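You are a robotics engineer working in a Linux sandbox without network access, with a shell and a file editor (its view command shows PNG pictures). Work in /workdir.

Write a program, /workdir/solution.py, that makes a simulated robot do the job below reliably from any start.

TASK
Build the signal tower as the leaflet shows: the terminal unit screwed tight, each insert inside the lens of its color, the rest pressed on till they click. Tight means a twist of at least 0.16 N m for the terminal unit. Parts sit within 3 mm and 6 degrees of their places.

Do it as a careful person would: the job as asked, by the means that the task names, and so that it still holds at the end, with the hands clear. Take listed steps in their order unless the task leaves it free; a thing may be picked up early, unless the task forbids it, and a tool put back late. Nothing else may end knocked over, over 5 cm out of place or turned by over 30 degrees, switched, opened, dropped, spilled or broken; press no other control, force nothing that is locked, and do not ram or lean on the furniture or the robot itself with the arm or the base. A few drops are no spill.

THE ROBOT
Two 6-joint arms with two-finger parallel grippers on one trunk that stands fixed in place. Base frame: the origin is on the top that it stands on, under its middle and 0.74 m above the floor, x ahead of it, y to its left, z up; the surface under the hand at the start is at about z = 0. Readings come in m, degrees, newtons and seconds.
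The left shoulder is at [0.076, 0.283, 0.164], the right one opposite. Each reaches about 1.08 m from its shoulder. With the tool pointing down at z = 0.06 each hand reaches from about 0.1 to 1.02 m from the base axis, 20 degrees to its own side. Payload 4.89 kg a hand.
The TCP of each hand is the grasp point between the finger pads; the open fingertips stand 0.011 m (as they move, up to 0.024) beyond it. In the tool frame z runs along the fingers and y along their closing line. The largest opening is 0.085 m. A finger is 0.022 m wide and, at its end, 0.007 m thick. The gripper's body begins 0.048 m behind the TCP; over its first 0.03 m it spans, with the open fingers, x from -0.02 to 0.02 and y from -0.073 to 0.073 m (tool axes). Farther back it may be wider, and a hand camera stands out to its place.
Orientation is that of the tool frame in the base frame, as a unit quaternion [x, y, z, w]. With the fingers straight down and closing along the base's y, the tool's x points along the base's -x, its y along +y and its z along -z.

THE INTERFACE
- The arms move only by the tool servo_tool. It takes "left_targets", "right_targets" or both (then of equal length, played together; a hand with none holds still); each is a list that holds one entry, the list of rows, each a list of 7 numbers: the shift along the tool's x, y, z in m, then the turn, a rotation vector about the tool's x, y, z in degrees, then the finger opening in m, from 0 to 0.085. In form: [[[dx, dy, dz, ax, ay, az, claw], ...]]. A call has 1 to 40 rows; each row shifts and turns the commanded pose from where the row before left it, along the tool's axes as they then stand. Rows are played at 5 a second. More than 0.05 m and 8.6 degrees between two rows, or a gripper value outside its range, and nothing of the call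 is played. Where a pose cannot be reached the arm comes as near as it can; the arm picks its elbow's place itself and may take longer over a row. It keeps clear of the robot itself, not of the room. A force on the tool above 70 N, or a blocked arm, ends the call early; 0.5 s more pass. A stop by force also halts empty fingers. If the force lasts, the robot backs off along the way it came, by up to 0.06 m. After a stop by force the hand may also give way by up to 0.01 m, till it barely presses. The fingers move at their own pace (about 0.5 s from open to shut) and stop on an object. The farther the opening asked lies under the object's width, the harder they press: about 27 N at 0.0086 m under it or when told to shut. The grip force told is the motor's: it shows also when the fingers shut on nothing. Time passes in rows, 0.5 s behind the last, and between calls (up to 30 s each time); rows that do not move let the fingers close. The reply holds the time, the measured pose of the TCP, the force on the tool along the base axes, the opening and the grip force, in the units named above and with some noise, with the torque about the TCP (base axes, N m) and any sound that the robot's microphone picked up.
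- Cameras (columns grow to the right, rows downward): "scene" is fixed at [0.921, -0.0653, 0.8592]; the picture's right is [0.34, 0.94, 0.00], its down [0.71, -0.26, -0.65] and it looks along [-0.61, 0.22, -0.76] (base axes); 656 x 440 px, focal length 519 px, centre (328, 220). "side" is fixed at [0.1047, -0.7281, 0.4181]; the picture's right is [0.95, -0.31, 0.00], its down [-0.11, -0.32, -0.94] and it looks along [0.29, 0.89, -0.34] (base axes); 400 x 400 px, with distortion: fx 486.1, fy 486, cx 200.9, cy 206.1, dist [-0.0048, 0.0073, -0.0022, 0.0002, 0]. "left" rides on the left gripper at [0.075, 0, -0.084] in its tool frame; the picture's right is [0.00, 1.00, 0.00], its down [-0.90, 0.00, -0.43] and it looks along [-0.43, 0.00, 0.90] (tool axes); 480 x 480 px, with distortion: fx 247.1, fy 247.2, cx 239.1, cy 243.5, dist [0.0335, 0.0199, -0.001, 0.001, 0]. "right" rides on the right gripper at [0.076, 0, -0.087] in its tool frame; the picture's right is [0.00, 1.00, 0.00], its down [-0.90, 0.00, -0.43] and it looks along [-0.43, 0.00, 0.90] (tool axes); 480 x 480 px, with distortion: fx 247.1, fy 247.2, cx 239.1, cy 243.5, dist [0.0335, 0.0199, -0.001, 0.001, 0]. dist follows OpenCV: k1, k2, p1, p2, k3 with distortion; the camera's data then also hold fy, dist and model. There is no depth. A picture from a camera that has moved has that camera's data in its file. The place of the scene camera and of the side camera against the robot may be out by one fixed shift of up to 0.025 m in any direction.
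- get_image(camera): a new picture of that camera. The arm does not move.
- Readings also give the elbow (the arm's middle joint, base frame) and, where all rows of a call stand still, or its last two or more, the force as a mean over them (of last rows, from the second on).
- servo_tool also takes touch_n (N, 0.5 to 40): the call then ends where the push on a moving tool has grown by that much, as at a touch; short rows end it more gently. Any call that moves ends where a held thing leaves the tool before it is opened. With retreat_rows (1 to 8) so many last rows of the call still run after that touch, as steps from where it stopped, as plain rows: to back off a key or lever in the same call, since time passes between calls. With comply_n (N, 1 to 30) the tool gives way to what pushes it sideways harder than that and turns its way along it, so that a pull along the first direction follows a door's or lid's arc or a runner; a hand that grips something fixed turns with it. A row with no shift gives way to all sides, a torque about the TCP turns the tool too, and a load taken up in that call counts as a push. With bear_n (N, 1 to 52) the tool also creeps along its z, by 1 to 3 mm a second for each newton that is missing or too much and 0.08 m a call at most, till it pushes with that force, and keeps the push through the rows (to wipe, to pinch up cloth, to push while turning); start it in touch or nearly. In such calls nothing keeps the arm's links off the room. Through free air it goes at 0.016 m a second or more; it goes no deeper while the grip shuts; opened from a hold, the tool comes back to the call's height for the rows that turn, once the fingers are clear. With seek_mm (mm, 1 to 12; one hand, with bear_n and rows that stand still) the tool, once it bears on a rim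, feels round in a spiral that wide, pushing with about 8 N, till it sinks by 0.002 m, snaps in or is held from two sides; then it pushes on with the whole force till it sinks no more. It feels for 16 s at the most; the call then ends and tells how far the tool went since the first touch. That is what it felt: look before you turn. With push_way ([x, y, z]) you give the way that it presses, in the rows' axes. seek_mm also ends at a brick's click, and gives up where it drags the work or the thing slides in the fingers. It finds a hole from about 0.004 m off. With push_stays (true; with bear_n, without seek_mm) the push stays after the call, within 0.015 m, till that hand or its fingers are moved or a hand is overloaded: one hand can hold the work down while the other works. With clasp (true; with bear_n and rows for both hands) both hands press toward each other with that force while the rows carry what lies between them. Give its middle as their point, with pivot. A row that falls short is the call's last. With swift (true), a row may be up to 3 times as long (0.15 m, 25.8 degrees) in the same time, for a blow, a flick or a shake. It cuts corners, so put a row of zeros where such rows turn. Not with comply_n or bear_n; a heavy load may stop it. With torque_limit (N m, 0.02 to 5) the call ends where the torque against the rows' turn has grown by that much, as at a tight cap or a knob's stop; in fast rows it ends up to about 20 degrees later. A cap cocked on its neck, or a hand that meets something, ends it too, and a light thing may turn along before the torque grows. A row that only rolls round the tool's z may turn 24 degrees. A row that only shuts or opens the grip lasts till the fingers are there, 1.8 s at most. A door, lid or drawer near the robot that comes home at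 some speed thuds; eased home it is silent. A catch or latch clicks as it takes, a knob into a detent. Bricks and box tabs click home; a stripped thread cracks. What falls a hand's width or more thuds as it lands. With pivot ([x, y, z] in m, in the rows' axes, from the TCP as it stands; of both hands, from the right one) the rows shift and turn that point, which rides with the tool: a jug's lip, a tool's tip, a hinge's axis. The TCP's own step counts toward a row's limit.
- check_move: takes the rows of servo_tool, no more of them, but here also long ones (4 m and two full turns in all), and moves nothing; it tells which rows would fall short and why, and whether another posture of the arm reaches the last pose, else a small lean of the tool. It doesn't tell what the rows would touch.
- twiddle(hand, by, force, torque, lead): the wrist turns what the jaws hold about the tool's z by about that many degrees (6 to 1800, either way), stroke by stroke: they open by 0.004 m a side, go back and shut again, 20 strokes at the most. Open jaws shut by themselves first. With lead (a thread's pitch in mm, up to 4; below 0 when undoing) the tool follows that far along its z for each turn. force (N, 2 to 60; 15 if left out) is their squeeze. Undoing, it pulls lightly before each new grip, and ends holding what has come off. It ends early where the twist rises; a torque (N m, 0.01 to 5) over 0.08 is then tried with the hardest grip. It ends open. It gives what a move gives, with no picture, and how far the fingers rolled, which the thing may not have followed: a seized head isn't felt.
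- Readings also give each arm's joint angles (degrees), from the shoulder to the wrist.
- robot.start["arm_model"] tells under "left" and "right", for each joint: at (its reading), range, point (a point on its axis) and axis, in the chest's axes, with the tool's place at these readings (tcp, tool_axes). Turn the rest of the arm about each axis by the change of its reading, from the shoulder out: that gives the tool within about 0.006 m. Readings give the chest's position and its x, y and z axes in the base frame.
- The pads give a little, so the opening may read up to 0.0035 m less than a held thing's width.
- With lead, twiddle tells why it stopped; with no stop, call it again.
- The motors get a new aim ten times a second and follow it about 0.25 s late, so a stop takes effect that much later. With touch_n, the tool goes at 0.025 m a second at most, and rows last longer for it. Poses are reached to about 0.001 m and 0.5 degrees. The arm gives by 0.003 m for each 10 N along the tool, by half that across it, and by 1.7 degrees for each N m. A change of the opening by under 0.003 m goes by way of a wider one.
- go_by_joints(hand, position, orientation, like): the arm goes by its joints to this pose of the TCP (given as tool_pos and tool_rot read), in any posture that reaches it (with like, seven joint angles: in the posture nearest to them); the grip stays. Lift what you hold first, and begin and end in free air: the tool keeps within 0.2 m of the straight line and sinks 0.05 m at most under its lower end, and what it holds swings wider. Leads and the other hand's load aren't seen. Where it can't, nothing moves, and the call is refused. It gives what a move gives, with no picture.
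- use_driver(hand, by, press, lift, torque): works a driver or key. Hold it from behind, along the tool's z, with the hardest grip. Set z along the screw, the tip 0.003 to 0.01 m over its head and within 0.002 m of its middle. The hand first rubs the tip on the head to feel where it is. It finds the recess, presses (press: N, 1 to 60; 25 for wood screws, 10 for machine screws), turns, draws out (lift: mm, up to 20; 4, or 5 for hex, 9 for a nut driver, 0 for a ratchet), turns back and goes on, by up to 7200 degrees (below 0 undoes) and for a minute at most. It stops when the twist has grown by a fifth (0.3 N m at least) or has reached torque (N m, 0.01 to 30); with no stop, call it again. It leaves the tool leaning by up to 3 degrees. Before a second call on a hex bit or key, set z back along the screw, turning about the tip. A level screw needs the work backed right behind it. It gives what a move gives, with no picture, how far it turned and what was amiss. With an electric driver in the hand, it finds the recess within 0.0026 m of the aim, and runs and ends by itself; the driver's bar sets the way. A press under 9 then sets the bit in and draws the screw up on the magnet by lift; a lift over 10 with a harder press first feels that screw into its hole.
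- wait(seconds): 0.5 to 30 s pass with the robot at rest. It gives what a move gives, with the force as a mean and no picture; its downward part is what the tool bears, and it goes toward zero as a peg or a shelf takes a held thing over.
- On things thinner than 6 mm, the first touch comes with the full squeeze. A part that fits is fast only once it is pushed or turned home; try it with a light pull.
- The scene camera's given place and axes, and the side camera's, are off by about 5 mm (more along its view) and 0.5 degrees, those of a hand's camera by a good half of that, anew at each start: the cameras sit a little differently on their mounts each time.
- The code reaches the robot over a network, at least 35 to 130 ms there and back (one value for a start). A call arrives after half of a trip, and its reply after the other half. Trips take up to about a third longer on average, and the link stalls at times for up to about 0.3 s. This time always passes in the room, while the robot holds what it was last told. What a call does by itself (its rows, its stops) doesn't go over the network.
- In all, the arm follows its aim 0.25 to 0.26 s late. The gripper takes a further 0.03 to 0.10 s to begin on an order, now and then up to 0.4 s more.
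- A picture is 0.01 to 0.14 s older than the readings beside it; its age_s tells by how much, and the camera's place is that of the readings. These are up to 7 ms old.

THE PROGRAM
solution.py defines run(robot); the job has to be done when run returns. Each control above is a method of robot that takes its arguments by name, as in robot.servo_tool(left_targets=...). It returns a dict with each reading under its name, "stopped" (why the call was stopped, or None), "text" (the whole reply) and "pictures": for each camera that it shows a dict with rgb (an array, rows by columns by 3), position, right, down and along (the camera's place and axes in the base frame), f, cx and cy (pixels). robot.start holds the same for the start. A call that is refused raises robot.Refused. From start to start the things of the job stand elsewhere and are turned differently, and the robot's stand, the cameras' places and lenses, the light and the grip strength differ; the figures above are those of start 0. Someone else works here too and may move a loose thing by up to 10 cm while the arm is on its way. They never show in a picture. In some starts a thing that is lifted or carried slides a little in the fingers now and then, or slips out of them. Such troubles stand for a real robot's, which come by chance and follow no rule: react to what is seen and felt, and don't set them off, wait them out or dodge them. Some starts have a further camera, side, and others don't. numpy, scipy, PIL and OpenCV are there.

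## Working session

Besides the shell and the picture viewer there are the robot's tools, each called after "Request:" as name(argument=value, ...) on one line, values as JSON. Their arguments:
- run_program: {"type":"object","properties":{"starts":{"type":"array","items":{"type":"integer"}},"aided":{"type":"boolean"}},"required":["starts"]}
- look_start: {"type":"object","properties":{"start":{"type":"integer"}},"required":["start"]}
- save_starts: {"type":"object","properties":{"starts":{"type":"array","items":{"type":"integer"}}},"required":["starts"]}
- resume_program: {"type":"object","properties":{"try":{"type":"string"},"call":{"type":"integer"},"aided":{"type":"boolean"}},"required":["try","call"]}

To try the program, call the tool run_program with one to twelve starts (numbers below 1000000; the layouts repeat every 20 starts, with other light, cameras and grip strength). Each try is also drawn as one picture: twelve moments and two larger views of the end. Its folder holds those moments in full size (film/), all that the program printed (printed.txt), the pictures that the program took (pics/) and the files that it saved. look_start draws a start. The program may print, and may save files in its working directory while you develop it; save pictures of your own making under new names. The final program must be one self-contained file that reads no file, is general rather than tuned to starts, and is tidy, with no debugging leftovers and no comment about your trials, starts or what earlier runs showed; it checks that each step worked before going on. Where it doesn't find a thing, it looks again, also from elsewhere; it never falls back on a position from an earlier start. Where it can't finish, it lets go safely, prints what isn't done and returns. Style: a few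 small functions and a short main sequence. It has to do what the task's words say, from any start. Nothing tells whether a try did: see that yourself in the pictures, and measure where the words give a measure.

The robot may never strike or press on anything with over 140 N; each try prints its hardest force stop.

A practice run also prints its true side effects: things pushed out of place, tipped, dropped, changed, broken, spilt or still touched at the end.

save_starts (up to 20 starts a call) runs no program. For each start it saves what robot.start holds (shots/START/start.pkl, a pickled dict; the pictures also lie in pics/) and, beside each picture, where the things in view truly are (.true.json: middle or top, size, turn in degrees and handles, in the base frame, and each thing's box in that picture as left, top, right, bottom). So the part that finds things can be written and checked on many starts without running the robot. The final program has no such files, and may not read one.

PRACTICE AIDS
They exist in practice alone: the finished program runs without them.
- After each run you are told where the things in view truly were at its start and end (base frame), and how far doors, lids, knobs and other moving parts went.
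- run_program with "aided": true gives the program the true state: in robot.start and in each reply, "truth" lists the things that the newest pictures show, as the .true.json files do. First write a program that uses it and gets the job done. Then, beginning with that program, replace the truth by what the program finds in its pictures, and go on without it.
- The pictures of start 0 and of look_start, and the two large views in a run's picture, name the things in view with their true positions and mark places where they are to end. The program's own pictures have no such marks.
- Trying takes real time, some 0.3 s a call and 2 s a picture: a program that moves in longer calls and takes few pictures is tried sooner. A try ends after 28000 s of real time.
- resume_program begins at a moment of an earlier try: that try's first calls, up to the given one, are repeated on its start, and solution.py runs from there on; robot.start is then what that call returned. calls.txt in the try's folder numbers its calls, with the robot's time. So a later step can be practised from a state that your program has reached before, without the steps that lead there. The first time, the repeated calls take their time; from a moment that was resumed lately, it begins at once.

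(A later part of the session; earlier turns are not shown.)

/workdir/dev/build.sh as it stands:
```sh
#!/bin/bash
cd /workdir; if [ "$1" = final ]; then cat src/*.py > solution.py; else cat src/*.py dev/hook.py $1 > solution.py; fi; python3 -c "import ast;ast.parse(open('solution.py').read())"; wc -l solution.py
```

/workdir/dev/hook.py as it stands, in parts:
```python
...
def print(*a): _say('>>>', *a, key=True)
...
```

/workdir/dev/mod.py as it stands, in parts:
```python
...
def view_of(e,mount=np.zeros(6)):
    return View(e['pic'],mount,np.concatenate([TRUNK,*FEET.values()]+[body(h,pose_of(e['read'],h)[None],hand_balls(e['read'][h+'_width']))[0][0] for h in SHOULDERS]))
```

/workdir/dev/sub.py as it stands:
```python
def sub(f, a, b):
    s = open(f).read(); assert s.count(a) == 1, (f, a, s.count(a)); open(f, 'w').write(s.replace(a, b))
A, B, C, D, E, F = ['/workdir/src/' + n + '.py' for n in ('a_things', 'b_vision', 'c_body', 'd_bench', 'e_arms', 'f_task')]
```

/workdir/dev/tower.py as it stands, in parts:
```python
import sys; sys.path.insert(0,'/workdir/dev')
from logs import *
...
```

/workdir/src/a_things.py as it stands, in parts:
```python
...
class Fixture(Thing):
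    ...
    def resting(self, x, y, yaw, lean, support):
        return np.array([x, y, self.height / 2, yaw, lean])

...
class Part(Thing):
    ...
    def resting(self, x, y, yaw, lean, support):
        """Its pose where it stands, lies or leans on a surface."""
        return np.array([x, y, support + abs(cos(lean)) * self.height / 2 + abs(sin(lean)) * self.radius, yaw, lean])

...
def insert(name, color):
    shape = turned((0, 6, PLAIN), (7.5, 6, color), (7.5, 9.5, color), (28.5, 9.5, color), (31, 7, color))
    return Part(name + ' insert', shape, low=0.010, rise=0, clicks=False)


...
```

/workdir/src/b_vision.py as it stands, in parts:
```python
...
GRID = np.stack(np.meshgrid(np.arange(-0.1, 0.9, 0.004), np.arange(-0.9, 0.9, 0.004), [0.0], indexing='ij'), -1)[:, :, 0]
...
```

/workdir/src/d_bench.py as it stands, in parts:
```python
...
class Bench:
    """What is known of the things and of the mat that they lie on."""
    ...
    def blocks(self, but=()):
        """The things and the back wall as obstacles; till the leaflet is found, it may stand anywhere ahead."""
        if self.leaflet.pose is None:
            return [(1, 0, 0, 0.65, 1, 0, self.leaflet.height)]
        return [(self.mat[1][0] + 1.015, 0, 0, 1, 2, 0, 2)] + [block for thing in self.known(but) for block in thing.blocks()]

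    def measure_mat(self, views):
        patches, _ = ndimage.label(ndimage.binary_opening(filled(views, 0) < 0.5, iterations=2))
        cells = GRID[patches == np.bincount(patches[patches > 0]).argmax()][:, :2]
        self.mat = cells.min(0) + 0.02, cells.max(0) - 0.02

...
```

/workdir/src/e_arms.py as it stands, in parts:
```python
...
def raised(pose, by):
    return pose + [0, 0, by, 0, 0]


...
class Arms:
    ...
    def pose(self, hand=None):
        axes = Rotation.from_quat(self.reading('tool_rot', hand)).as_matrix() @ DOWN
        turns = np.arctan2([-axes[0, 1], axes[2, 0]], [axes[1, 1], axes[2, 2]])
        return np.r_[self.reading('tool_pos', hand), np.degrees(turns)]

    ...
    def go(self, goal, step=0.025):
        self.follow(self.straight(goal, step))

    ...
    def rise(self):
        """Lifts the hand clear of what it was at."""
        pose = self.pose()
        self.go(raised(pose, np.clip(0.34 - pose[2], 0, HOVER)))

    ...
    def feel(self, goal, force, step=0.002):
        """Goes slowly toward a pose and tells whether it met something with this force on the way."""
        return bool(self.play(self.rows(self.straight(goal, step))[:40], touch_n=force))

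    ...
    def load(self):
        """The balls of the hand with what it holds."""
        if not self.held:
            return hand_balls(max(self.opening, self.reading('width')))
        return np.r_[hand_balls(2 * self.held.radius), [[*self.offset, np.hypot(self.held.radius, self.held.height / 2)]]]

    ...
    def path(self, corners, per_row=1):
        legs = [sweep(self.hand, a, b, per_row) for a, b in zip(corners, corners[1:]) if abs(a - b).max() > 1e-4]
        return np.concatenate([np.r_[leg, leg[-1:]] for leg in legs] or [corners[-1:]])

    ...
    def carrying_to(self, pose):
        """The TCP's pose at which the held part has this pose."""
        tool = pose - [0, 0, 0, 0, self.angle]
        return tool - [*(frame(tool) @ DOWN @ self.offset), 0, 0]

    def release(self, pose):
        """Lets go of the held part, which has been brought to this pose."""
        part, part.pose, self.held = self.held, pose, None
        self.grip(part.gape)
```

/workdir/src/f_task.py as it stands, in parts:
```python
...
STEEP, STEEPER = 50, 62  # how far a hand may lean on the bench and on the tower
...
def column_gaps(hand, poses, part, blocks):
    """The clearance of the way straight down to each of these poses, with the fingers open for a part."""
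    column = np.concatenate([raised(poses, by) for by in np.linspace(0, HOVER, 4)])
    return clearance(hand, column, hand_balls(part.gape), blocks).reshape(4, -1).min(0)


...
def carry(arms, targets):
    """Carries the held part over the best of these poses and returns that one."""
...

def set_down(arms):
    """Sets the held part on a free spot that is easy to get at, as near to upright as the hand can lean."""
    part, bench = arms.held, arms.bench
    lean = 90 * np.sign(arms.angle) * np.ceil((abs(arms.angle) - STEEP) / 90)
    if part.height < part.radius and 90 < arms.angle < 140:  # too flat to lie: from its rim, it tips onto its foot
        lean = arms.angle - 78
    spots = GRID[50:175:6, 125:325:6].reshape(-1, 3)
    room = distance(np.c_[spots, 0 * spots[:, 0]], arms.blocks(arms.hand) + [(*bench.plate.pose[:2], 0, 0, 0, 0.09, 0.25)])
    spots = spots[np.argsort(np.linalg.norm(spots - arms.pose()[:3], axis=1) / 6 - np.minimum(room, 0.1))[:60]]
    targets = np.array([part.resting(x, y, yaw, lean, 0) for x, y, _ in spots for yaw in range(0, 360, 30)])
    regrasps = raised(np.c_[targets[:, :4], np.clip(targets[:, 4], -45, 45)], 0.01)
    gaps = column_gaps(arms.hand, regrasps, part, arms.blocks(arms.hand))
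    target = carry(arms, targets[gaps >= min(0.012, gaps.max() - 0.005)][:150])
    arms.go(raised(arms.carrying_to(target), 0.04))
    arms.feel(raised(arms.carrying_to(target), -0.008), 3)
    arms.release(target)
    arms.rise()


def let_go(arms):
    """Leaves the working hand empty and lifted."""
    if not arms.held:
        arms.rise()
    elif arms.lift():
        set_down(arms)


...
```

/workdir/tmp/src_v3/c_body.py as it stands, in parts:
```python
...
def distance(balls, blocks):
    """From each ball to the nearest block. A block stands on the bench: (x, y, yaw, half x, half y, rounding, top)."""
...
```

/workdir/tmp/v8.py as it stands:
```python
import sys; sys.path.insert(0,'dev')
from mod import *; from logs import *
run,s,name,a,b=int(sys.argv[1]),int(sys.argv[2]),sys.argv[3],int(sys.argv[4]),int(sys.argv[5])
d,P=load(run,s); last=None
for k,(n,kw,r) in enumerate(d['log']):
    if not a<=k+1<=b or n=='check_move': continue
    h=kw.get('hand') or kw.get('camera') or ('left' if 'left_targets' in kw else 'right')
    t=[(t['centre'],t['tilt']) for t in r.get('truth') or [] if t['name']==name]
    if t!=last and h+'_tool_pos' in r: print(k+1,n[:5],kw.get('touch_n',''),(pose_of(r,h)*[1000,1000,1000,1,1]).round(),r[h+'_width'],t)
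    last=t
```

```bash
cd /workdir && sed -n '/\[20[0-9] /,/\[24[0-9] /p' runs/025_start3/detail.txt | grep -v CHECK | grep -v "hover terminal" | cut -c1-200 | head -30; python3 tmp/v8.py 25 3 "terminal unit" 210 235; echo; sed -n '/\[36[0-9] /,/\[389 /p' runs/025_start4/detail.txt | cut -c1-230 | head -24;  python3 tmp/v8.py 25 4 "top cap" 365 392
```

```text
[201 t=343]   find green insert [324.2, 144.9, 15.5] err [0.2, -0.1, -0.5]
[201 t=343]   find buzzer [224.2, 180.9, 18.5] yaw 0 lean 180.0 err [43.2, -52.1, -0.5]
[201 t=343] === PUT ON terminal unit  left
[203 t=353]   hover -> left [  0.3583  -0.1516   0.0294 345.      45.    ]
[204 t=353]   fine g terminal unit [373.6, -154.1, 21.5] yaw 0 lean 360.0 err [6.6, 0.9, -0.5] true tilt 179 moved [6.0, -0.0, 0.0, 0.0, 0.0] q 0.92
[204 t=353]   fine put_on amber lens [442.1, -400.9, 25.5] err [3.1, -5.9, -0.5] moved [3.5, -3.9, 0.0, 0.0, 0.0] q 0.76
[207 t=358] servo_tool {'touch_n': 5} [360.7, -150.7, 30.1] F [-0.3, 0.0, -0.9] w 0.0769 []
[211 t=363] servo_tool {'touch_n': 15} [359.9, -151.1, 41.4] F [0.3, -0.3, -0.7] w 0.0537 []
[212 t=364] SETDOWN terminal unit left
[214 t=368]     TRACK slide terminal unit [ -0.8  -0.5  12.7 135. ] -> [-1.1  0.5 13.6 45.1] tcp [536. -72. 109.] 
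[216 t=374] servo_tool {'touch_n': 3} [536.2, -71.3, 36.9] F [-0.1, -0.7, 1.1] w 0.0537 ['stopped in row 22 (left hand): TOUCH']
[220 t=380]   hover -> left [  0.5293  -0.0593   0.0384 300.      30.    ]
[221 t=380]   fine g terminal unit [524.5, -69.0, 26.5] yaw 300 lean 90.0 err [0.5, -1.0, -0.5] true tilt 90 moved [-7.5, -5.0, 0.0, -0.4, 0.0] q 0.90
[221 t=380]   fine g terminal unit [527.7, -74.7, 26.5] yaw 300 lean 270.0 err [3.7, -6.7, -0.5] true tilt 90 moved [-4.3, -10.7, 0.0, -0.2, 0.0] q 0.94
[221 t=380]   find terminal unit [527.6, -74.6, 26.5] yaw 120 lean 90.0 err [3.6, -6.6, -0.5] true tilt 90
[221 t=380] >>> the terminal unit is not as it was; trying again
[222 t=383] === PUT ON terminal unit  left
[224 t=388]   hover -> left [  0.5315  -0.0815   0.0362 299.7749 -45.    ]
[225 t=388]   fine g terminal unit [524.3, -70.2, 26.5] yaw 121 lean 90.0 err [0.3, -2.2, -0.5] true tilt 90 moved [-3.3, 4.4, 0.0, 1.1, 0.0] q 0.78
[225 t=388]   fine g terminal unit [522.7, -68.0, 26.5] yaw 119 lean 270.0 err [-1.3, 0.0, -0.5] true tilt 90 moved [-4.9, 6.7, 0.0, -0.4, 0.0] q 0.89
[225 t=388]   find terminal unit [523.2, -68.0, 26.5] yaw 301 lean 90.0 err [-0.8, -0.0, -0.5] true tilt 90
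[225 t=388] >>> the terminal unit is not as it was; trying again
[226 t=390] === PUT ON terminal unit  left
[228 t=402]   hover -> left [  0.5197  -0.0622   0.0374 480.854  -37.5   ]
[232 t=407] servo_tool {'touch_n': 5} [521.6, -61.4, 38.0] F [-0.2, 0.0, 0.3] w 0.0766 []
[236 t=411] servo_tool {'touch_n': 15} [518.2, -62.7, 49.2] F [0.6, -0.1, -1.1] w 0.0538 []
[239 t=416]     TRACK slide terminal unit [-1.  -0.1 13.4 52.2] -> [ -1.3  -0.3  13.2 -52.2] tcp [310. -62. 141.] 
[241 t=420] servo_tool {'touch_n': 3} [311.0, -61.4, 85.6] F [0.7, -0.4, -0.9] w 0.0538 []
210 servo  [ 359. -151.   30.  -15.   45.] 0.0537 [([0.368, -0.154, 0.022], 180)]
211 servo 15 [ 360. -151.   41.  -15.   45.] 0.0537 [([0.369, -0.154, 0.033], 180)]
212 servo  [ 360. -152.  118.  -15.   45.] 0.0537 [([0.369, -0.154, 0.109], 179)]
214 servo  [536. -72. 109. -60. -45.] 0.0537 [([0.532, -0.064, 0.099], 90)]
215 servo  [537. -71.  75. -60. -45.] 0.0537 [([0.533, -0.064, 0.065], 90)]
216 servo 3 [536. -71.  37. -60. -45.] 0.0537 [([0.532, -0.064, 0.027], 90)]
217 servo  [536. -71.  37. -60. -45.] 0.0771 [([0.524, -0.068, 0.027], 90)]
235 servo  [520. -62.  38. 120. -38.] 0.0538 [([0.524, -0.069, 0.027], 90)]

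[360 t=712] servo_tool {'touch_n': 15} [479.8, -235.5, 37.1] F [0.4, 0.0, 0.5] w 0.0536 []
[361 t=713] SETDOWN top cap right
[363 t=718] servo_tool {} [477.9, -255.8, 104.9] F [0.4, 0.2, 0.1] w 0.0536 ['the right wrist leant on something, up to 71 N', 'hardest press of base, trunk or arm so far: 63 N', 'stopped in row 17 (right hand): the force on the t
[363 t=718]     TRACK slide top cap [  4.9  -0.5  16.5 133. ] -> [  5.2  -0.3  17.2 -19.8] tcp [ 478. -256.  105.] 
[363 t=718] >>> the right arm was stopped: stopped in row 17 (right hand): the force on the tool passed its limit at 70 N (the readings are from after the stop); the commanded pose is now the measured one; trying again
[364 t=720] servo_tool {'touch_n': 15} [478.3, -255.9, 116.3] F [-0.6, -0.3, -0.1] w 0.0536 ['the right wrist leant on something, up to 11 N', 'hardest press of base, trunk or arm so far: 63 N']
[365 t=722] servo_tool {} [477.8, -256.7, 191.6] F [0.1, 0.1, -1.4] w 0.0536 ['the right wrist leant on something, up to 5 N', 'hardest press of base, trunk or arm so far: 63 N']
[365 t=722] SETDOWN top cap right
[367 t=724] servo_tool {} [478.0, -256.1, 177.5] F [0.5, 0.5, 0.7] w 0.0536 ['the right wrist leant on something, up to 90 N', 'hardest press of base, trunk or arm so far: 63 N', 'stopped in row 2 (right hand): the force on the to
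[367 t=724] >>> the right arm was stopped: stopped in row 2 (right hand): the force on the tool passed its limit at 70 N (the readings are from after the stop); the commanded pose is now the measured one; trying again
[368 t=726] servo_tool {'touch_n': 15} [477.8, -256.2, 189.5] F [0.0, -0.1, 0.3] w 0.0536 ['the right wrist leant on something, up to 6 N', 'hardest press of base, trunk or arm so far: 63 N']
[369 t=727] servo_tool {} [477.3, -255.8, 264.4] F [-0.1, 0.0, 0.8] w 0.0536 ['hardest press of base, trunk or arm so far: 63 N']
[369 t=727] SETDOWN top cap right
[371 t=729] servo_tool {} [477.4, -255.7, 243.8] F [-0.5, 0.0, -0.2] w 0.0536 ['the right wrist leant on something, up to 82 N', 'hardest press of base, trunk or arm so far: 63 N', 'stopped in row 3 (right hand): the arm was block
[371 t=729] >>> the right arm was stopped: stopped in row 3 (right hand): the arm was blocked; the commanded pose is now the measured one; trying again
[372 t=731] servo_tool {'touch_n': 15} [476.8, -255.5, 256.3] F [0.8, 0.4, -0.3] w 0.0536 ['hardest press of base, trunk or arm so far: 63 N']
[373 t=732] servo_tool {} [476.8, -256.4, 331.3] F [-0.2, -0.8, -0.7] w 0.0536 ['hardest press of base, trunk or arm so far: 63 N']
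[373 t=732] SETDOWN top cap right
[375 t=734] servo_tool {} [476.8, -256.5, 207.3] F [1.1, -0.5, 0.3] w 0.0536 ['the right wrist leant on something, up to 88 N', 'hardest press of base, trunk or arm so far: 63 N', 'stopped in row 5 (right hand): the arm was blocke
[375 t=734] >>> the right arm was stopped: stopped in row 5 (right hand): the arm was blocked; the commanded pose is now the measured one; trying again
[376 t=736] servo_tool {'touch_n': 15} [476.6, -256.6, 219.6] F [0.2, -0.1, -0.3] w 0.0536 ['hardest press of base, trunk or arm so far: 63 N']
[377 t=738] servo_tool {} [476.8, -257.2, 295.2] F [0.9, 0.2, 0.3] w 0.0536 ['hardest press of base, trunk or arm so far: 63 N']
[377 t=738] SETDOWN top cap right
[379 t=740] servo_tool {} [476.4, -255.8, 236.1] F [-0.7, 0.3, -0.1] w 0.0536 ['the right wrist leant on something, up to 97 N', 'hardest press of base, trunk or arm so far: 63 N', 'stopped in row 3 (right hand): the arm was block
365 servo  [ 478. -257.  192.   -0.  -76.] 0.0536 [([0.46, -0.257, 0.192], 57)]
367 servo  [ 478. -256.  178.   -0.  -77.] 0.0536 [([0.46, -0.256, 0.178], 57)]
368 servo 15 [ 478. -256.  190.   -0.  -77.] 0.0536 [([0.46, -0.256, 0.191], 57)]
369 servo  [ 477. -256.  264.   -0.  -77.] 0.0536 [([0.46, -0.256, 0.265], 57)]
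371 servo  [ 477. -256.  244.   -0.  -77.] 0.0536 [([0.459, -0.256, 0.245], 56)]
372 servo 15 [ 477. -256.  256.   -0.  -77.] 0.0536 [([0.459, -0.256, 0.257], 56)]
373 servo  [ 477. -256.  331.   -0.  -77.] 0.0536 [([0.459, -0.256, 0.332], 56)]
375 servo  [ 477. -256.  207.   -0.  -78.] 0.0536 [([0.459, -0.257, 0.208], 56)]
376 servo 15 [ 477. -257.  220.   -0.  -78.] 0.0536 [([0.459, -0.257, 0.221], 56)]
377 servo  [ 477. -257.  295.   -0.  -78.] 0.0536 [([0.459, -0.257, 0.296], 56)]
379 servo  [ 476. -256.  236.   -0.  -79.] 0.0536 [([0.459, -0.256, 0.237], 55)]
380 servo 15 [ 476. -256.  248.   -0.  -79.] 0.0536 [([0.458, -0.256, 0.25], 55)]
381 servo  [ 476. -256.  324.   -0.  -79.] 0.0536 [([0.458, -0.256, 0.325], 55)]
383 servo  [ 477. -256.  189.    0.  -78.] 0.0536 [([0.459, -0.256, 0.19], 55)]
384 servo 15 [ 476. -257.  201.   -0.  -78.] 0.0536 [([0.458, -0.257, 0.202], 55)]
385 servo  [ 476. -257.  277.    0.  -78.] 0.0536 [([0.459, -0.256, 0.278], 55)]
387 servo  [ 476. -256.  168.    0.  -78.] 0.0536 [([0.458, -0.256, 0.169], 55)]
388 servo 15 [ 476. -257.  181.   -0.  -78.] 0.0536 [([0.459, -0.256, 0.182], 55)]
389 servo  [ 476. -257.  255.    0.  -78.] 0.0536 [([0.458, -0.257, 0.257], 55)]
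391 servo  [ 476. -255.  139.   -0.  -80.] 0.0536 [([0.458, -0.255, 0.14], 54)]
392 servo 15 [ 476. -255.  152.   -0.  -80.] 0.0536 [([0.458, -0.255, 0.154], 54)]
```

```bash
cd /workdir && ls runs/025_start4 runs/025_start4/film | head -30; cat > tmp/m1.py <<'EOF'
import sys; sys.path.insert(0,'dev')
from mod import *; from logs import *
for a in sys.argv[1:]:
    run,s=map(int,a.split(':')); d,P=load(run,s); b=Bench(); b.measure_mat([view_of(e) for e in P[:4]])
    lf=[t['centre'] for t in d['start']['truth'] if t['name']=='leaflet']
    print(a,np.round(b.mat,3).tolist(),lf)
EOF
python3 tmp/m1.py $(cat tmp/all20.txt)
```

```text
runs/025_start4:
calls.txt
detail.txt
film
film.png
log.pkl
pics
printed.txt
solution.py

runs/025_start4/film:
00_0s.png
01_26s.png
02_60s.png
03_88s.png
04_142s.png
05_181s.png
06_240s.png
07_331s.png
08_441s.png
09_545s.png
10_680s.png
11_816s.png
19:0 [[-0.024, -0.564], [0.76, 0.8]] [[0.569, 0.498, 0.133]]
22:1 [[-0.072, -0.724], [0.736, 0.724]] [[0.478, 0.32, 0.133]]
22:2 [[-0.076, -0.776], [0.724, 0.676]] [[0.582, 0.124, 0.133]]
22:3 [[-0.032, -0.768], [0.768, 0.668]] [[0.609, 0.286, 0.133]]
21:4 [[-0.032, -0.776], [0.776, 0.672]] [[0.584, 0.199, 0.133]]
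19:5 [[-0.08, -0.728], [0.68, 0.732]] [[0.539, 0.169, 0.133]]
22:6 [[-0.068, -0.676], [0.732, 0.776]] [[0.571, 0.334, 0.133]]
22:7 [[-0.028, -0.672], [0.772, 0.78]] [[0.66, 0.309, 0.133]]
15:8 [[-0.076, -0.728], [0.724, 0.724]] [[0.552, 0.304, 0.133]]
21:9 [[-0.076, -0.628], [0.724, 0.832]] [[0.565, 0.412, 0.133]]
19:10 [[-0.08, -0.72], [0.724, 0.72]] [[0.626, 0.151, 0.133]]
22:11 [[-0.076, -0.724], [0.724, 0.732]] [[0.595, 0.191, 0.133]]
21:12 [[-0.028, -0.576], [0.772, 0.868]] [[0.632, 0.416, 0.133]]
22:13 [[-0.08, -0.72], [0.624, 0.724]] [[0.484, 0.281, 0.133]]
19:14 [[-0.028, -0.668], [0.768, 0.768]] [[0.645, 0.233, 0.133]]
19:15 [[-0.024, -0.572], [0.776, 0.832]] [[0.568, 0.497, 0.133]]
22:16 [[-0.072, -0.828], [0.732, 0.632]] [[0.516, 0.162, 0.133]]
21:17 [[-0.032, -0.68], [0.78, 0.768]] [[0.652, 0.291, 0.133]]
20:18 [[-0.08, -0.836], [0.728, 0.624]] [[0.516, 0.061, 0.133]]
19:19 [[-0.02, -0.672], [0.768, 0.776]] [[0.67, 0.189, 0.133]]
```

View /workdir/runs/025_start4/film.png

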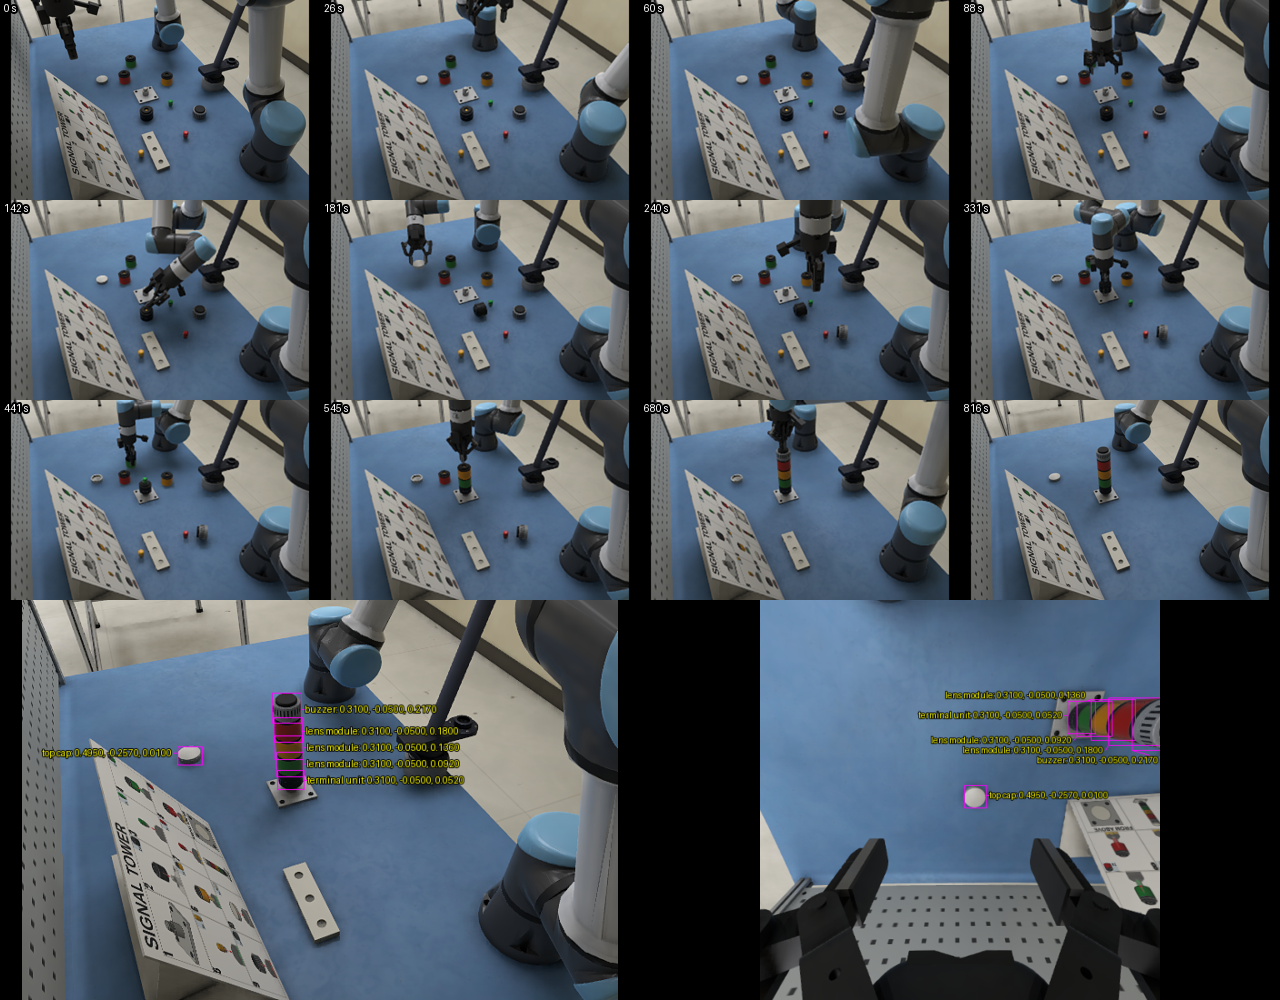

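```bash
cd /workdir && python3 - <<'EOF'
import sys; sys.path.insert(0,'/workdir/dev')
from sub import *
sub(D, "(self.mat[1][0] + 1.015, 0, 0, 1, 2, 0, 2)", "(self.mat[1][0] + 0.98, 0, 0, 1, 2, 0, 2)")
s = open(F).read()
a, b = s.index('def set_down'), s.index('def let_go')
s = s[:a] + '''def set_down(arms, tip=False):
    """Sets the held part on a free spot that is easy to get at, as near to upright as the hand can lean.

    With tip, one that is upside down and too flat to lie is set on its rim, from where it tips onto its foot.
    """
    part, bench, blocks = arms.held, arms.bench, arms.blocks(arms.hand)
    lean = 90 * np.sign(arms.angle) * np.ceil((abs(arms.angle) - STEEP) / 90)
    if tip and part.height < part.radius and lean == 90:
        lean = arms.angle - 78
    spots = GRID[50:175:6, 125:325:6].reshape(-1, 3)
    room = distance(np.c_[spots, 0 * spots[:, 0]], blocks + [(*bench.plate.pose[:2], 0, 0, 0, 0.09, 0.25)])
    costs = np.linalg.norm(spots - arms.pose()[:3], axis=1) / 6 - np.minimum(room, 0.1) + (room < 0.06)
    targets = np.array([part.resting(*spots[k, :2], yaw, lean, 0) for k in np.argsort(costs)[:60] for yaw in range(0, 360, 30)])
    gaps = column_gaps(arms.hand, raised(np.c_[targets[:, :4], np.clip(targets[:, 4], -45, 45)], 0.01), part, blocks)
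    target = carry(arms, targets[gaps >= min(0.012, gaps.max() - 0.005)])
    arms.go(raised(arms.carrying_to(target), 0.04))
    arms.feel(raised(arms.carrying_to(target), -0.008), 3)
    arms.release(target)
    arms.rise()


''' + s[b:]
open(F, 'w').write(s)
sub(F, '''            break
        set_down(arms)
''', '''            break
        set_down(arms, tip=True)
''')
EOF
dev/build.sh dev/exp7.py
```

```text
1218 solution.py
```

Request:
run_program(starts=[4,11,13,0,19,12], aided=true)

```text
start 4: the program ran to its end; ended at 827 s after 428 calls; force stops 0; side effects: none; picture: runs/026_start4/film.png
truly, at the start (base frame, m): led insert middle [0.236, 0.052, 0.016], turned -176.0 degrees; led insert middle [0.431, 0.243, 0.016], turned 96.0 degrees; led insert middle [0.253, 0.226, 0.016], turned 95.0 degrees; terminal unit middle [0.35, 0.072, 0.022], turned -14.0 degrees; lens module middle [0.3, -0.3, 0.026], turned -170.0 degrees; lens module middle [0.187, -0.099, 0.026], turned 38.0 degrees; lens module middle [0.366, -0.185, 0.026], turned 2.0 degrees; buzzer middle [0.15, 0.144, 0.019], turned -89.0 degrees; top cap middle [0.466, -0.225, 0.01], turned 113.0 degrees; leaflet middle [0.584, 0.199, 0.133], turned -86.0 degrees; lamp stand middle [0.38, 0.24, 0.006], turned -90.0 degrees
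truly, at the end (base frame, m): led insert middle [0.31, -0.05, 0.082], turned 169.0 degrees; led insert middle [0.31, -0.05, 0.126], turned 80.0 degrees; led insert middle [0.31, -0.05, 0.17], turned 66.0 degrees; terminal unit middle [0.31, -0.05, 0.052], turned 26.0 degrees; lens module middle [0.31, -0.05, 0.092], turned -124.0 degrees; lens module middle [0.31, -0.05, 0.136], turned 7.0 degrees; lens module middle [0.31, -0.05, 0.18], turned 17.0 degrees; buzzer middle [0.31, -0.05, 0.217], turned -107.0 degrees; top cap middle [0.31, -0.05, 0.238], turned 18.0 degrees
[ 88 t=158] TIPPED terminal unit
[ 94 t=179] tip failed the terminal unit is not as it was
[114 t=223] TIPPED top cap
[132 t=260] TIPPED buzzer
[132 t=260] tip failed no hand gets at the buzzer
[133 t=261] SEARCH  right
[156 t=296] TIPPED amber lens
[156 t=296] tip failed no hand gets at the amber lens
[157 t=297] START [('terminal unit', 90), ('lens module', 90), ('buzzer', 90), ('top cap', 180)]
[157 t=297] SEARCH  right
[390 t=764] SETDOWN top cap right
[399 t=780] >>> the top cap is not as it was; trying again
[425 t=823] >>> built
[428 t=827] cpu 93.9

start 11: the program ran to its end; ended at 1039 s after 558 calls; force stops 0; side effects: none; picture: runs/026_start11/film.png
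truly, at the start (base frame, m): led insert middle [0.382, -0.04, 0.016], turned -87.0 degrees; led insert middle [0.403, 0.213, 0.016], turned -25.0 degrees; led insert middle [0.366, 0.045, 0.016], turned -165.0 degrees; terminal unit middle [0.307, 0.112, 0.022], turned 178.0 degrees; lens module middle [0.334, -0.11, 0.026], turned -150.0 degrees; lens module middle [0.264, -0.436, 0.026], turned 179.0 degrees; lens module middle [0.262, -0.304, 0.026], turned -73.0 degrees; buzzer middle [0.235, 0.317, 0.019], turned -145.0 degrees; top cap middle [0.531, -0.199, 0.01], turned 114.0 degrees; leaflet middle [0.595, 0.191, 0.133], turned -92.0 degrees; lamp stand middle [0.33, 0.29, 0.006], turned -90.0 degrees
truly, at the end (base frame, m): led insert middle [0.259, 0.0, 0.082], turned -74.0 degrees; led insert middle [0.26, 0.0, 0.126], turned -26.0 degrees; led insert middle [0.26, 0.0, 0.17], turned -165.0 degrees; terminal unit middle [0.26, 0.0, 0.052], turned 45.0 degrees; lens module middle [0.26, 0.0, 0.092], turned -108.0 degrees; lens module middle [0.26, 0.0, 0.136], turned -91.0 degrees; lens module middle [0.26, 0.0, 0.18], turned -58.0 degrees; buzzer middle [0.26, 0.0, 0.217], turned 132.0 degrees; top cap middle [0.26, 0.0, 0.238], turned 125.0 degrees
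[ 88 t=153] TIPPED terminal unit
[105 t=180] TIPPED terminal unit
[122 t=206] TIPPED top cap
[139 t=233] TIPPED buzzer
[142 t=237] tip failed the green lens is not as it was
[160 t=266] TIPPED green lens
[160 t=266] START [('terminal unit', 180)]
[160 t=266] SEARCH  right
[184 t=314] >>> the terminal unit is not as it was; trying again
[185 t=317] SEARCH  right
[205 t=350] SETDOWN terminal unit right
[248 t=495] >>> the green insert is not between the fingers; trying again
[252 t=502] >>> the green insert is not as it was; trying again
[440 t=821] SETDOWN top cap left
[440 t=821] >>> no way is clear for the top cap; trying again
[442 t=825] SETDOWN top cap left
[451 t=847] >>> the top cap is not as it was; trying again
[463 t=868] SETDOWN top cap left
[463 t=868] >>> no way is clear for the top cap; trying again
[465 t=872] SETDOWN top cap left
[474 t=891] >>> the top cap is not as it was; trying again
[478 t=897] >>> the top cap is not as it was; trying again
[490 t=915] SETDOWN top cap left
[490 t=915] >>> no way is clear for the top cap; trying again
[492 t=918] SETDOWN top cap left
[501 t=937] >>> the top cap is not as it was; trying again
[505 t=943] >>> the top cap is not as it was; trying again
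[517 t=960] SETDOWN top cap left
[529 t=996] >>> the top cap is not as it was; trying again
[555 t=1035] >>> built
[558 t=1039] cpu 125.2

start 13: the program ran to its end; ended at 882 s after 446 calls; force stops 0; side effects: none; picture: runs/026_start13/film.png
truly, at the start (base frame, m): led insert middle [0.274, 0.158, 0.016], turned 100.0 degrees; led insert middle [0.313, 0.178, 0.016], turned 68.0 degrees; led insert middle [0.294, 0.31, 0.016], turned -124.0 degrees; terminal unit middle [0.142, 0.14, 0.022], turned -137.0 degrees; lens module middle [0.035, -0.155, 0.026], turned 135.0 degrees; lens module middle [0.027, -0.247, 0.026], turned 84.0 degrees; lens module middle [0.248, 0.045, 0.026], turned 152.0 degrees; buzzer middle [0.099, 0.248, 0.019], turned -49.0 degrees; top cap middle [0.241, -0.209, 0.01], turned -127.0 degrees; leaflet middle [0.484, 0.281, 0.133], turned -93.0 degrees; lamp stand middle [0.23, 0.29, 0.006], turned -90.0 degrees
truly, at the end (base frame, m): led insert middle [0.16, 0.0, 0.082], turned 73.0 degrees; led insert middle [0.16, 0.0, 0.126], turned 67.0 degrees; led insert middle [0.16, 0.0, 0.17], turned -126.0 degrees; terminal unit middle [0.16, 0.0, 0.052], turned -4.0 degrees; lens module middle [0.16, 0.0, 0.092], turned 135.0 degrees; lens module middle [0.16, 0.0, 0.136], turned 114.0 degrees; lens module middle [0.16, 0.0, 0.18], turned 152.0 degrees; buzzer middle [0.16, 0.0, 0.217], turned -125.0 degrees; top cap middle [0.16, 0.0, 0.238], turned -138.0 degrees
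[ 83 t=151] TIPPED terminal unit
[100 t=175] TIPPED top cap
[120 t=214] TIPPED buzzer
[120 t=214] tip failed no hand gets at the buzzer
[129 t=227] tip failed the green insert is not between the fingers
[133 t=230] tip failed the green insert is not as it was
[134 t=232] SEARCH  left
[155 t=264] START [('terminal unit', 90), ('buzzer', 90), ('top cap', 180)]
[155 t=264] SEARCH  left
[390 t=782] >>> the top cap is not between the fingers; trying again
[405 t=818] SETDOWN top cap right
[414 t=836] >>> the top cap is not as it was; trying again
[415 t=837] >>> the right arm was stopped: stopped in row 1 (right hand): the arm was blocked (arm near the robot's body); the commanded pose is now the measured one; try
[416 t=838] >>> the right arm was stopped: stopped in row 1 (right hand): the arm was blocked (arm near the robot's body); the commanded pose is now the measured one; try
[417 t=839] >>> the right arm was stopped: stopped in row 1 (right hand): the arm was blocked (arm near the robot's body); the commanded pose is now the measured one; try
[443 t=878] >>> built
[446 t=882] cpu 105.6

start 0: the program ran to its end; ended at 786 s after 423 calls; force stops 0; side effects: none; picture: runs/026_start0/film.png
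truly, at the start (base frame, m): led insert middle [0.435, 0.139, 0.016], turned 86.0 degrees; led insert middle [0.392, 0.283, 0.016], turned -23.0 degrees; led insert middle [0.345, 0.268, 0.016], turned -13.0 degrees; terminal unit middle [0.137, 0.122, 0.022], turned -35.0 degrees; lens module middle [0.434, -0.265, 0.026], turned -169.0 degrees; lens module middle [0.338, -0.165, 0.026], turned 75.0 degrees; lens module middle [0.412, 0.212, 0.026], turned 38.0 degrees; buzzer middle [0.265, 0.322, 0.019], turned -108.0 degrees; top cap middle [0.323, 0.027, 0.01], turned -7.0 degrees; leaflet middle [0.569, 0.498, 0.133], turned -78.0 degrees; lamp stand middle [0.38, 0.44, 0.006], turned -90.0 degrees
truly, at the end (base frame, m): led insert middle [0.31, 0.149, 0.082], turned 100.0 degrees; led insert middle [0.31, 0.15, 0.126], turned -22.0 degrees; led insert middle [0.31, 0.149, 0.17], turned -15.0 degrees; terminal unit middle [0.31, 0.15, 0.052], turned -41.0 degrees; lens module middle [0.31, 0.15, 0.092], turned -124.0 degrees; lens module middle [0.31, 0.15, 0.136], turned 105.0 degrees; lens module middle [0.31, 0.15, 0.18], turned 39.0 degrees; buzzer middle [0.31, 0.15, 0.217], turned 176.0 degrees; top cap middle [0.31, 0.15, 0.238], turned -41.0 degrees
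[ 87 t=145] TIPPED terminal unit
[104 t=171] TIPPED top cap
[131 t=215] TIPPED buzzer
[148 t=239] TIPPED red insert
[148 t=239] tip failed no hand gets at the red insert
[149 t=241] START [('led insert', 90), ('terminal unit', 90), ('buzzer', 90), ('top cap', 180)]
[149 t=241] SEARCH  left
[385 t=723] SETDOWN top cap right
[394 t=739] >>> the top cap is not as it was; trying again
[420 t=780] >>> built
[423 t=786] cpu 90.2

start 19: the program ran to its end; ended at 752 s after 416 calls; force stops 0; side effects: none; picture: runs/026_start19/film.png
truly, at the start (base frame, m): led insert middle [0.409, 0.064, 0.016], turned 73.0 degrees; led insert middle [0.256, 0.302, 0.016], turned 131.0 degrees; led insert middle [0.467, 0.252, 0.016], turned 23.0 degrees; terminal unit middle [0.385, -0.055, 0.022], turned 161.0 degrees; lens module middle [0.294, -0.091, 0.026], turned -40.0 degrees; lens module middle [0.332, 0.169, 0.026], turned 156.0 degrees; lens module middle [0.15, -0.31, 0.026], turned 119.0 degrees; buzzer middle [0.174, 0.219, 0.019], turned 20.0 degrees; top cap middle [0.37, -0.223, 0.01], turned 87.0 degrees; leaflet middle [0.67, 0.189, 0.133], turned -94.0 degrees; lamp stand middle [0.38, 0.34, 0.006], turned -90.0 degrees
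truly, at the end (base frame, m): led insert middle [0.311, 0.05, 0.082], turned 74.0 degrees; led insert middle [0.31, 0.05, 0.126], turned 117.0 degrees; led insert middle [0.31, 0.05, 0.17], turned 25.0 degrees; terminal unit middle [0.31, 0.05, 0.052], turned 153.0 degrees; lens module middle [0.31, 0.05, 0.092], turned -3.0 degrees; lens module middle [0.31, 0.05, 0.136], turned 156.0 degrees; lens module middle [0.31, 0.05, 0.18], turned 178.0 degrees; buzzer middle [0.31, 0.05, 0.217], turned 5.0 degrees; top cap middle [0.31, 0.05, 0.238], turned 152.0 degrees
[ 88 t=142] TIPPED terminal unit
[105 t=169] TIPPED top cap
[113 t=183] tip failed the buzzer is not between the fingers
[131 t=215] TIPPED green lens
[134 t=218] tip failed the green lens is not as it was
[135 t=222] START [('terminal unit', 90), ('lens module', 90), ('top cap', 180)]
[135 t=222] SEARCH  right
[159 t=266] >>> the terminal unit is not as it was; trying again
[163 t=274] >>> the terminal unit is not as it was; trying again
[378 t=692] SETDOWN top cap right
[387 t=707] >>> the top cap is not as it was; trying again
[413 t=747] >>> built
[416 t=752] cpu 93.5

start 12: the program ran to its end; ended at 758 s after 413 calls; force stops 0; side effects: none; picture: runs/026_start12/film.png
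truly, at the start (base frame, m): led insert middle [0.345, 0.033, 0.016], turned 29.0 degrees; led insert middle [0.253, 0.236, 0.016], turned 71.0 degrees; led insert middle [0.303, 0.176, 0.024], turned -164.0 degrees; terminal unit middle [0.456, 0.32, 0.022], turned -36.0 degrees; lens module middle [0.193, 0.152, 0.026], turned -56.0 degrees; lens module middle [0.582, 0.002, 0.026], turned 146.0 degrees; lens module middle [0.528, 0.124, 0.026], turned 105.0 degrees; buzzer middle [0.243, 0.364, 0.019], turned 1.0 degrees; top cap middle [0.345, -0.235, 0.01], turned -16.0 degrees; leaflet middle [0.632, 0.416, 0.133], turned -83.0 degrees; lamp stand middle [0.38, 0.44, 0.006], turned -90.0 degrees
truly, at the end (base frame, m): led insert middle [0.31, 0.15, 0.082], turned 43.0 degrees; led insert middle [0.31, 0.15, 0.126], turned 56.0 degrees; led insert middle [0.31, 0.15, 0.17], turned -164.0 degrees; terminal unit middle [0.31, 0.15, 0.052], turned -28.0 degrees; lens module middle [0.31, 0.15, 0.092], turned -42.0 degrees; lens module middle [0.31, 0.15, 0.136], turned 146.0 degrees; lens module middle [0.31, 0.15, 0.18], turned 100.0 degrees; buzzer middle [0.261, 0.391, 0.019], turned 113.0 degrees; top cap middle [0.357, -0.244, 0.01], turned 158.0 degrees; lamp stand middle [0.38, 0.44, 0.006], turned -90.0 degrees; leaflet middle [0.632, 0.416, 0.133], turned -83.0 degrees
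[ 87 t=153] TIPPED terminal unit
[104 t=181] TIPPED top cap
[118 t=203] tip failed the buzzer slipped out of the fingers
[119 t=205] SEARCH  right
[142 t=240] TIPPED red lens
[149 t=266] tip failed the red lens is not as it was
[150 t=269] START [('terminal unit', 90), ('lens module', 90), ('buzzer', 180), ('top cap', 180)]
[150 t=269] SEARCH  left
[170 t=313] SETDOWN red insert left
[179 t=329] >>> the terminal unit is not as it was; trying again
[183 t=336] >>> the terminal unit is not as it was; trying again
[386 t=727] >>> the buzzer is not as it was; trying again
[390 t=734] >>> the buzzer is not as it was; trying again
[398 t=745] >>> the left arm fell short; trying again
[399 t=746] >>> the left arm fell short; trying again
[400 t=747] >>> the left arm fell short; trying again
[401 t=748] >>> the left arm fell short; trying again
[402 t=748] >>> the left arm fell short; trying again
[403 t=749] >>> the left arm fell short; trying again
[404 t=750] >>> the left arm fell short; trying again
[405 t=751] >>> the left arm fell short; trying again
[406 t=752] >>> the left arm fell short; trying again
[407 t=753] >>> the left arm fell short; trying again
[408 t=754] >>> the left arm fell short; trying again
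[409 t=754] >>> the left arm fell short; trying again
[410 t=755] >>> the left arm fell short; trying again
[410 t=755] >>> the buzzer could not be fitted
[411 t=756] >>> the left arm fell short
[412 t=757] >>> the left arm fell short
[413 t=758] >>> the left arm fell short
[413 t=758] cpu 104.7
```

```bash
cd /workdir && sed -n '/\[38[0-9] /,/\[401 /p' runs/026_start12/detail.txt | cut -c1-420 | head -20; echo; sed -n '/\[41[0-9] /,/\[421 /p' runs/026_start13/detail.txt | cut -c1-420 | head; grep -h "out of reach\|arm near" runs/0{15,16,17,18,19,20,21,22,23,24,25}_*/detail.txt | cut -c1-250 | head -20
```

```text
[380 t=706] CHECK left hand would fall short: row 17, 18, 19 (row 17: the arm would meet the robot's body; short by 0.073 m and 0.0 degrees; another posture of the arm reaches the last pose)
[381 t=706] CHECK left hand would fall short: row 13, 14, 15, 16 (row 13: the arm would meet the robot's body; short by 0.005 m and 0.0 degrees; another posture of the arm reaches the last pose)
[382 t=706] CHECK left hand would fall short: row 16, 17, 18, 19 (row 16: the arm would meet the robot's body; short by 0.017 m and 8.0 degrees; another posture of the arm reaches the last pose)
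[383 t=706] CHECK left hand would fall short: row 16, 17, 18, 19 (row 16: the arm would meet the robot's body; short by 0.014 m and 0.0 degrees; another posture of the arm reaches the last pose)
[385 t=727]   hover -> left [  0.2588   0.3784   0.0334 259.3309 -60.    ]
[386 t=727]   fine g buzzer [261.8, 395.4, 26.5] yaw 257 lean 90.0 err [0.8, 4.4, 7.5] true tilt 180 moved [1.2, 7.2, 0.0, -2.2, 0.0] q 0.37
[386 t=727] >>> the buzzer is not as it was; trying again
[387 t=729] === PUT ON buzzer  left
[387 t=729] hover buzzer  left
[389 t=734]   hover -> left [  0.2717   0.387    0.0348 331.123  -52.5   ]
[390 t=734] >>> the buzzer is not as it was; trying again
[391 t=736] === PUT ON buzzer  left
[391 t=736] hover buzzer  left
[393 t=739]   hover -> left [  0.2627   0.3929   0.0397 381.8404 -15.    ]
[394 t=739]   fine g buzzer [262.0, 391.7, 26.5] yaw 381 lean 630.0 err [1.0, 0.7, 7.5] true tilt 180 moved [1.5, -0.3, 0.0, -0.5, 0.0] q 0.36
[396 t=743] servo_tool {} [262.0, 392.4, 101.2] F [0.3, 0.2, -0.3] w 0.0771 ["left hand out of reach, approached as far as the arm can: row 10 (row 10: the arm would meet the robot's body; short by 0.001 m and 3.0 degrees)"]
[397 t=744] servo_tool {'touch_n': 5} [262.0, 392.5, 101.3] F [0.1, 0.5, 1.3] w 0.0771 ["left hand out of reach, approached as far as the arm can: row 1 (row 1: the arm would meet the robot's body; short by 0.005 m and 2.0 degrees)"]
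[398 t=745] servo_tool {} [262.0, 392.5, 101.2] F [1.4, 0.5, 0.2] w 0.0771 ["left hand out of reach, approached as far as the arm can: row 1 (row 1: the arm would meet the robot's body; short by 0.012 m and 5.0 degrees)"]
[398 t=745] >>> the left arm fell short; trying again
[399 t=746] servo_tool {} [262.0, 392.5, 101.2] F [0.2, -0.5, 0.1] w 0.0771 ["left hand out of reach, approached as far as the arm can: row 1 (row 1: the arm would meet the robot's body; short by 0.025 m and 0.0 degrees)"]

[411 t=830] hover top cap  right
[413 t=836]   hover -> right [  0.316   -0.3395   0.0364 270.     -52.5   ]
[414 t=836]   fine g top cap [315.0, -309.6, 27.6] yaw 77 lean 56.8 err [-0.0, -7.6, 17.6] moved [-1.0, 18.4, 0.0, -12.8, 0.0] q 0.75
[414 t=836]   fine g top cap [316.3, -307.8, 27.6] yaw 65 lean 236.8 err [1.3, -5.8, 17.6] moved [0.3, 20.2, 0.0, -24.9, 0.0] q 0.46
[414 t=836]   find top cap [314.3, -302.9, 10.0] err [-0.7, -0.9, 0.0]
[414 t=836] >>> the top cap is not as it was; trying again
[415 t=837] servo_tool {} [316.3, -338.5, 110.9] F [-0.7, 0.1, 0.9] w 0.0855 ["stopped in row 1 (right hand): the arm was blocked (arm near the robot's body)"]
[415 t=837] >>> the right arm was stopped: stopped in row 1 (right hand): the arm was blocked (arm near the robot's body); the commanded pose is now the measured one; trying again
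[416 t=838] servo_tool {} [316.3, -338.5, 110.9] F [0.5, -0.5, 0.9] w 0.0855 ["stopped in row 1 (right hand): the arm was blocked (arm near the robot's body)"]
[416 t=838] >>> the right arm was stopped: stopped in row 1 (right hand): the arm was blocked (arm near the robot's body); the commanded pose is now the measured one; trying again
[310 t=642] servo_tool {'touch_n': 5} [238.0, 318.4, 53.7] F [-1.1, 1.0, 0.8] w 0.0772 ["left hand out of reach, approached as far as the arm can: row 7 (row 7: the arm would meet the robot's body; short by 0.004 m and 0.0 degrees)"]
[311 t=643] servo_tool {} [238.0, 318.4, 53.7] F [0.1, -1.3, -0.1] w 0.0772 ["left hand out of reach, approached as far as the arm can: row 1 (row 1: the arm would meet the robot's body; short by 0.013 m and 0.0 degrees)"]
[432 t=811] servo_tool {'touch_n': 5} [238.7, 319.9, 46.6] F [0.1, -0.6, -0.5] w 0.0771 ["left hand out of reach, approached as far as the arm can: row 9 (row 9: the arm would meet the robot's body; short by 0.004 m and 0.0 degrees)"]
[433 t=812] servo_tool {} [238.8, 319.9, 46.7] F [-0.2, 0.2, 0.3] w 0.0771 ["left hand out of reach, approached as far as the arm can: row 1 (row 1: the arm would meet the robot's body; short by 0.018 m and 0.0 degrees)"]
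[336 t=650] servo_tool {'touch_n': 5} [230.7, -375.3, 47.5] F [0.4, 0.9, -0.4] w 0.0768 ["right hand out of reach, approached as far as the arm can: row 9 (row 9: the arm would meet the robot's body; short by 0.005 m and 0.0 degrees)"]
[337 t=651] servo_tool {} [230.7, -375.3, 47.5] F [-0.2, -0.6, 0.0] w 0.0768 ["right hand out of reach, approached as far as the arm can: row 1 (row 1: the arm would meet the robot's body; short by 0.023 m and 0.0 degrees)"]
[176 t=394] servo_tool {} [199.6, 339.4, 38.3] F [-0.5, -0.1, 0.6] w 0.0189 ["left hand out of reach, approached as far as the arm can: row 1 (row 1: the arm would meet the robot's body; short by 0.026 m and 0.0 degrees)"]
[418 t=789] servo_tool {} [509.1, -238.2, 328.3] F [0.6, -0.1, 0.3] w 0.0537 ['left hand out of reach, approached as far as the arm can: row 2 (row 2: joint 3 at its end (1 is at the shoulder); short by 0.011 m and 0.0 degrees)']
[419 t=791] servo_tool {'touch_n': 15} [507.8, -236.5, 334.4] F [-0.2, 0.2, -0.8] w 0.0537 ['left hand out of reach, approached as far as the arm can: row 5 (row 5: joint 3 at its end (1 is at the shoulder); short by 0.004 m and 0.0 degrees)']
[421 t=793] servo_tool {'touch_n': 15} [507.1, -234.6, 339.8] F [0.3, 0.4, -0.4] w 0.0537 ['left hand out of reach, approached as far as the arm can: row 1 (row 1: joint 3 at its end (1 is at the shoulder); short by 0.003 m and 1.0 degrees)']
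[423 t=796] servo_tool {'touch_n': 15} [506.7, -234.1, 345.0] F [0.3, 0.6, -0.1] w 0.0537 ['left hand out of reach, approached as far as the arm can: row 4 (row 4: joint 3 at its end (1 is at the shoulder); short by 0.004 m and 0.0 degrees)']
[425 t=800] servo_tool {'touch_n': 15} [506.5, -231.6, 351.9] F [0.0, 0.6, -0.6] w 0.0537 ['left hand out of reach, approached as far as the arm can: row 7 (row 7: joint 3 at its end (1 is at the shoulder); short by 0.003 m and 0.0 degrees)']
[427 t=802] servo_tool {'touch_n': 15} [504.8, -230.7, 354.7] F [0.9, 0.1, 1.0] w 0.0537 ['left hand out of reach, approached as far as the arm can: row 3 (row 3: joint 3 at its end (1 is at the shoulder); short by 0.003 m and 0.0 degrees)']
[429 t=805] servo_tool {'touch_n': 15} [505.0, -227.9, 362.8] F [1.0, -0.2, 0.4] w 0.0537 ['left hand out of reach, approached as far as the arm can: row 6 (row 6: joint 3 at its end (1 is at the shoulder); short by 0.004 m and 0.0 degrees)']
[431 t=808] servo_tool {'touch_n': 15} [503.6, -227.2, 366.2] F [-0.3, 0.6, 0.1] w 0.0537 ['left hand out of reach, approached as far as the arm can: row 4 (row 4: joint 3 at its end (1 is at the shoulder); short by 0.004 m and 0.0 degrees)']
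[433 t=811] servo_tool {'touch_n': 15} [502.9, -224.6, 371.8] F [0.6, -0.7, -0.7] w 0.0537 ['left hand out of reach, approached as far as the arm can: row 5 (row 5: joint 3 at its end (1 is at the shoulder); short by 0.003 m and 0.0 degrees)']
[435 t=814] servo_tool {'touch_n': 15} [503.3, -222.8, 379.7] F [-0.5, 0.8, -0.3] w 0.0537 ['left hand out of reach, approached as far as the arm can: row 6 (row 6: joint 3 at its end (1 is at the shoulder); short by 0.003 m and 0.0 degrees)']
[437 t=817] servo_tool {'touch_n': 15} [502.4, -221.0, 385.1] F [0.1, 0.8, 0.0] w 0.0537 ['left hand out of reach, approached as far as the arm can: row 5 (row 5: joint 3 at its end (1 is at the shoulder); short by 0.003 m and 0.0 degrees)']
[439 t=820] servo_tool {'touch_n': 15} [501.4, -219.0, 390.8] F [-0.5, -0.5, -0.2] w 0.0537 ['left hand out of reach, approached as far as the arm can: row 5 (row 5: joint 3 at its end (1 is at the shoulder); short by 0.003 m and 0.0 degrees)']
[441 t=823] servo_tool {'touch_n': 15} [501.2, -215.9, 398.4] F [0.2, 0.2, -1.0] w 0.0537 ['left hand out of reach, approached as far as the arm can: row 6 (row 6: joint 3 at its end (1 is at the shoulder); short by 0.004 m and 0.0 degrees)']grep: runs/015_*/detail.txt: No such file or directory
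grep: runs/016_*/detail.txt: No such file or directory
grep: runs/017_*/detail.txt: No such file or directory
grep: runs/018_*/detail.txt: No such file or directory
```

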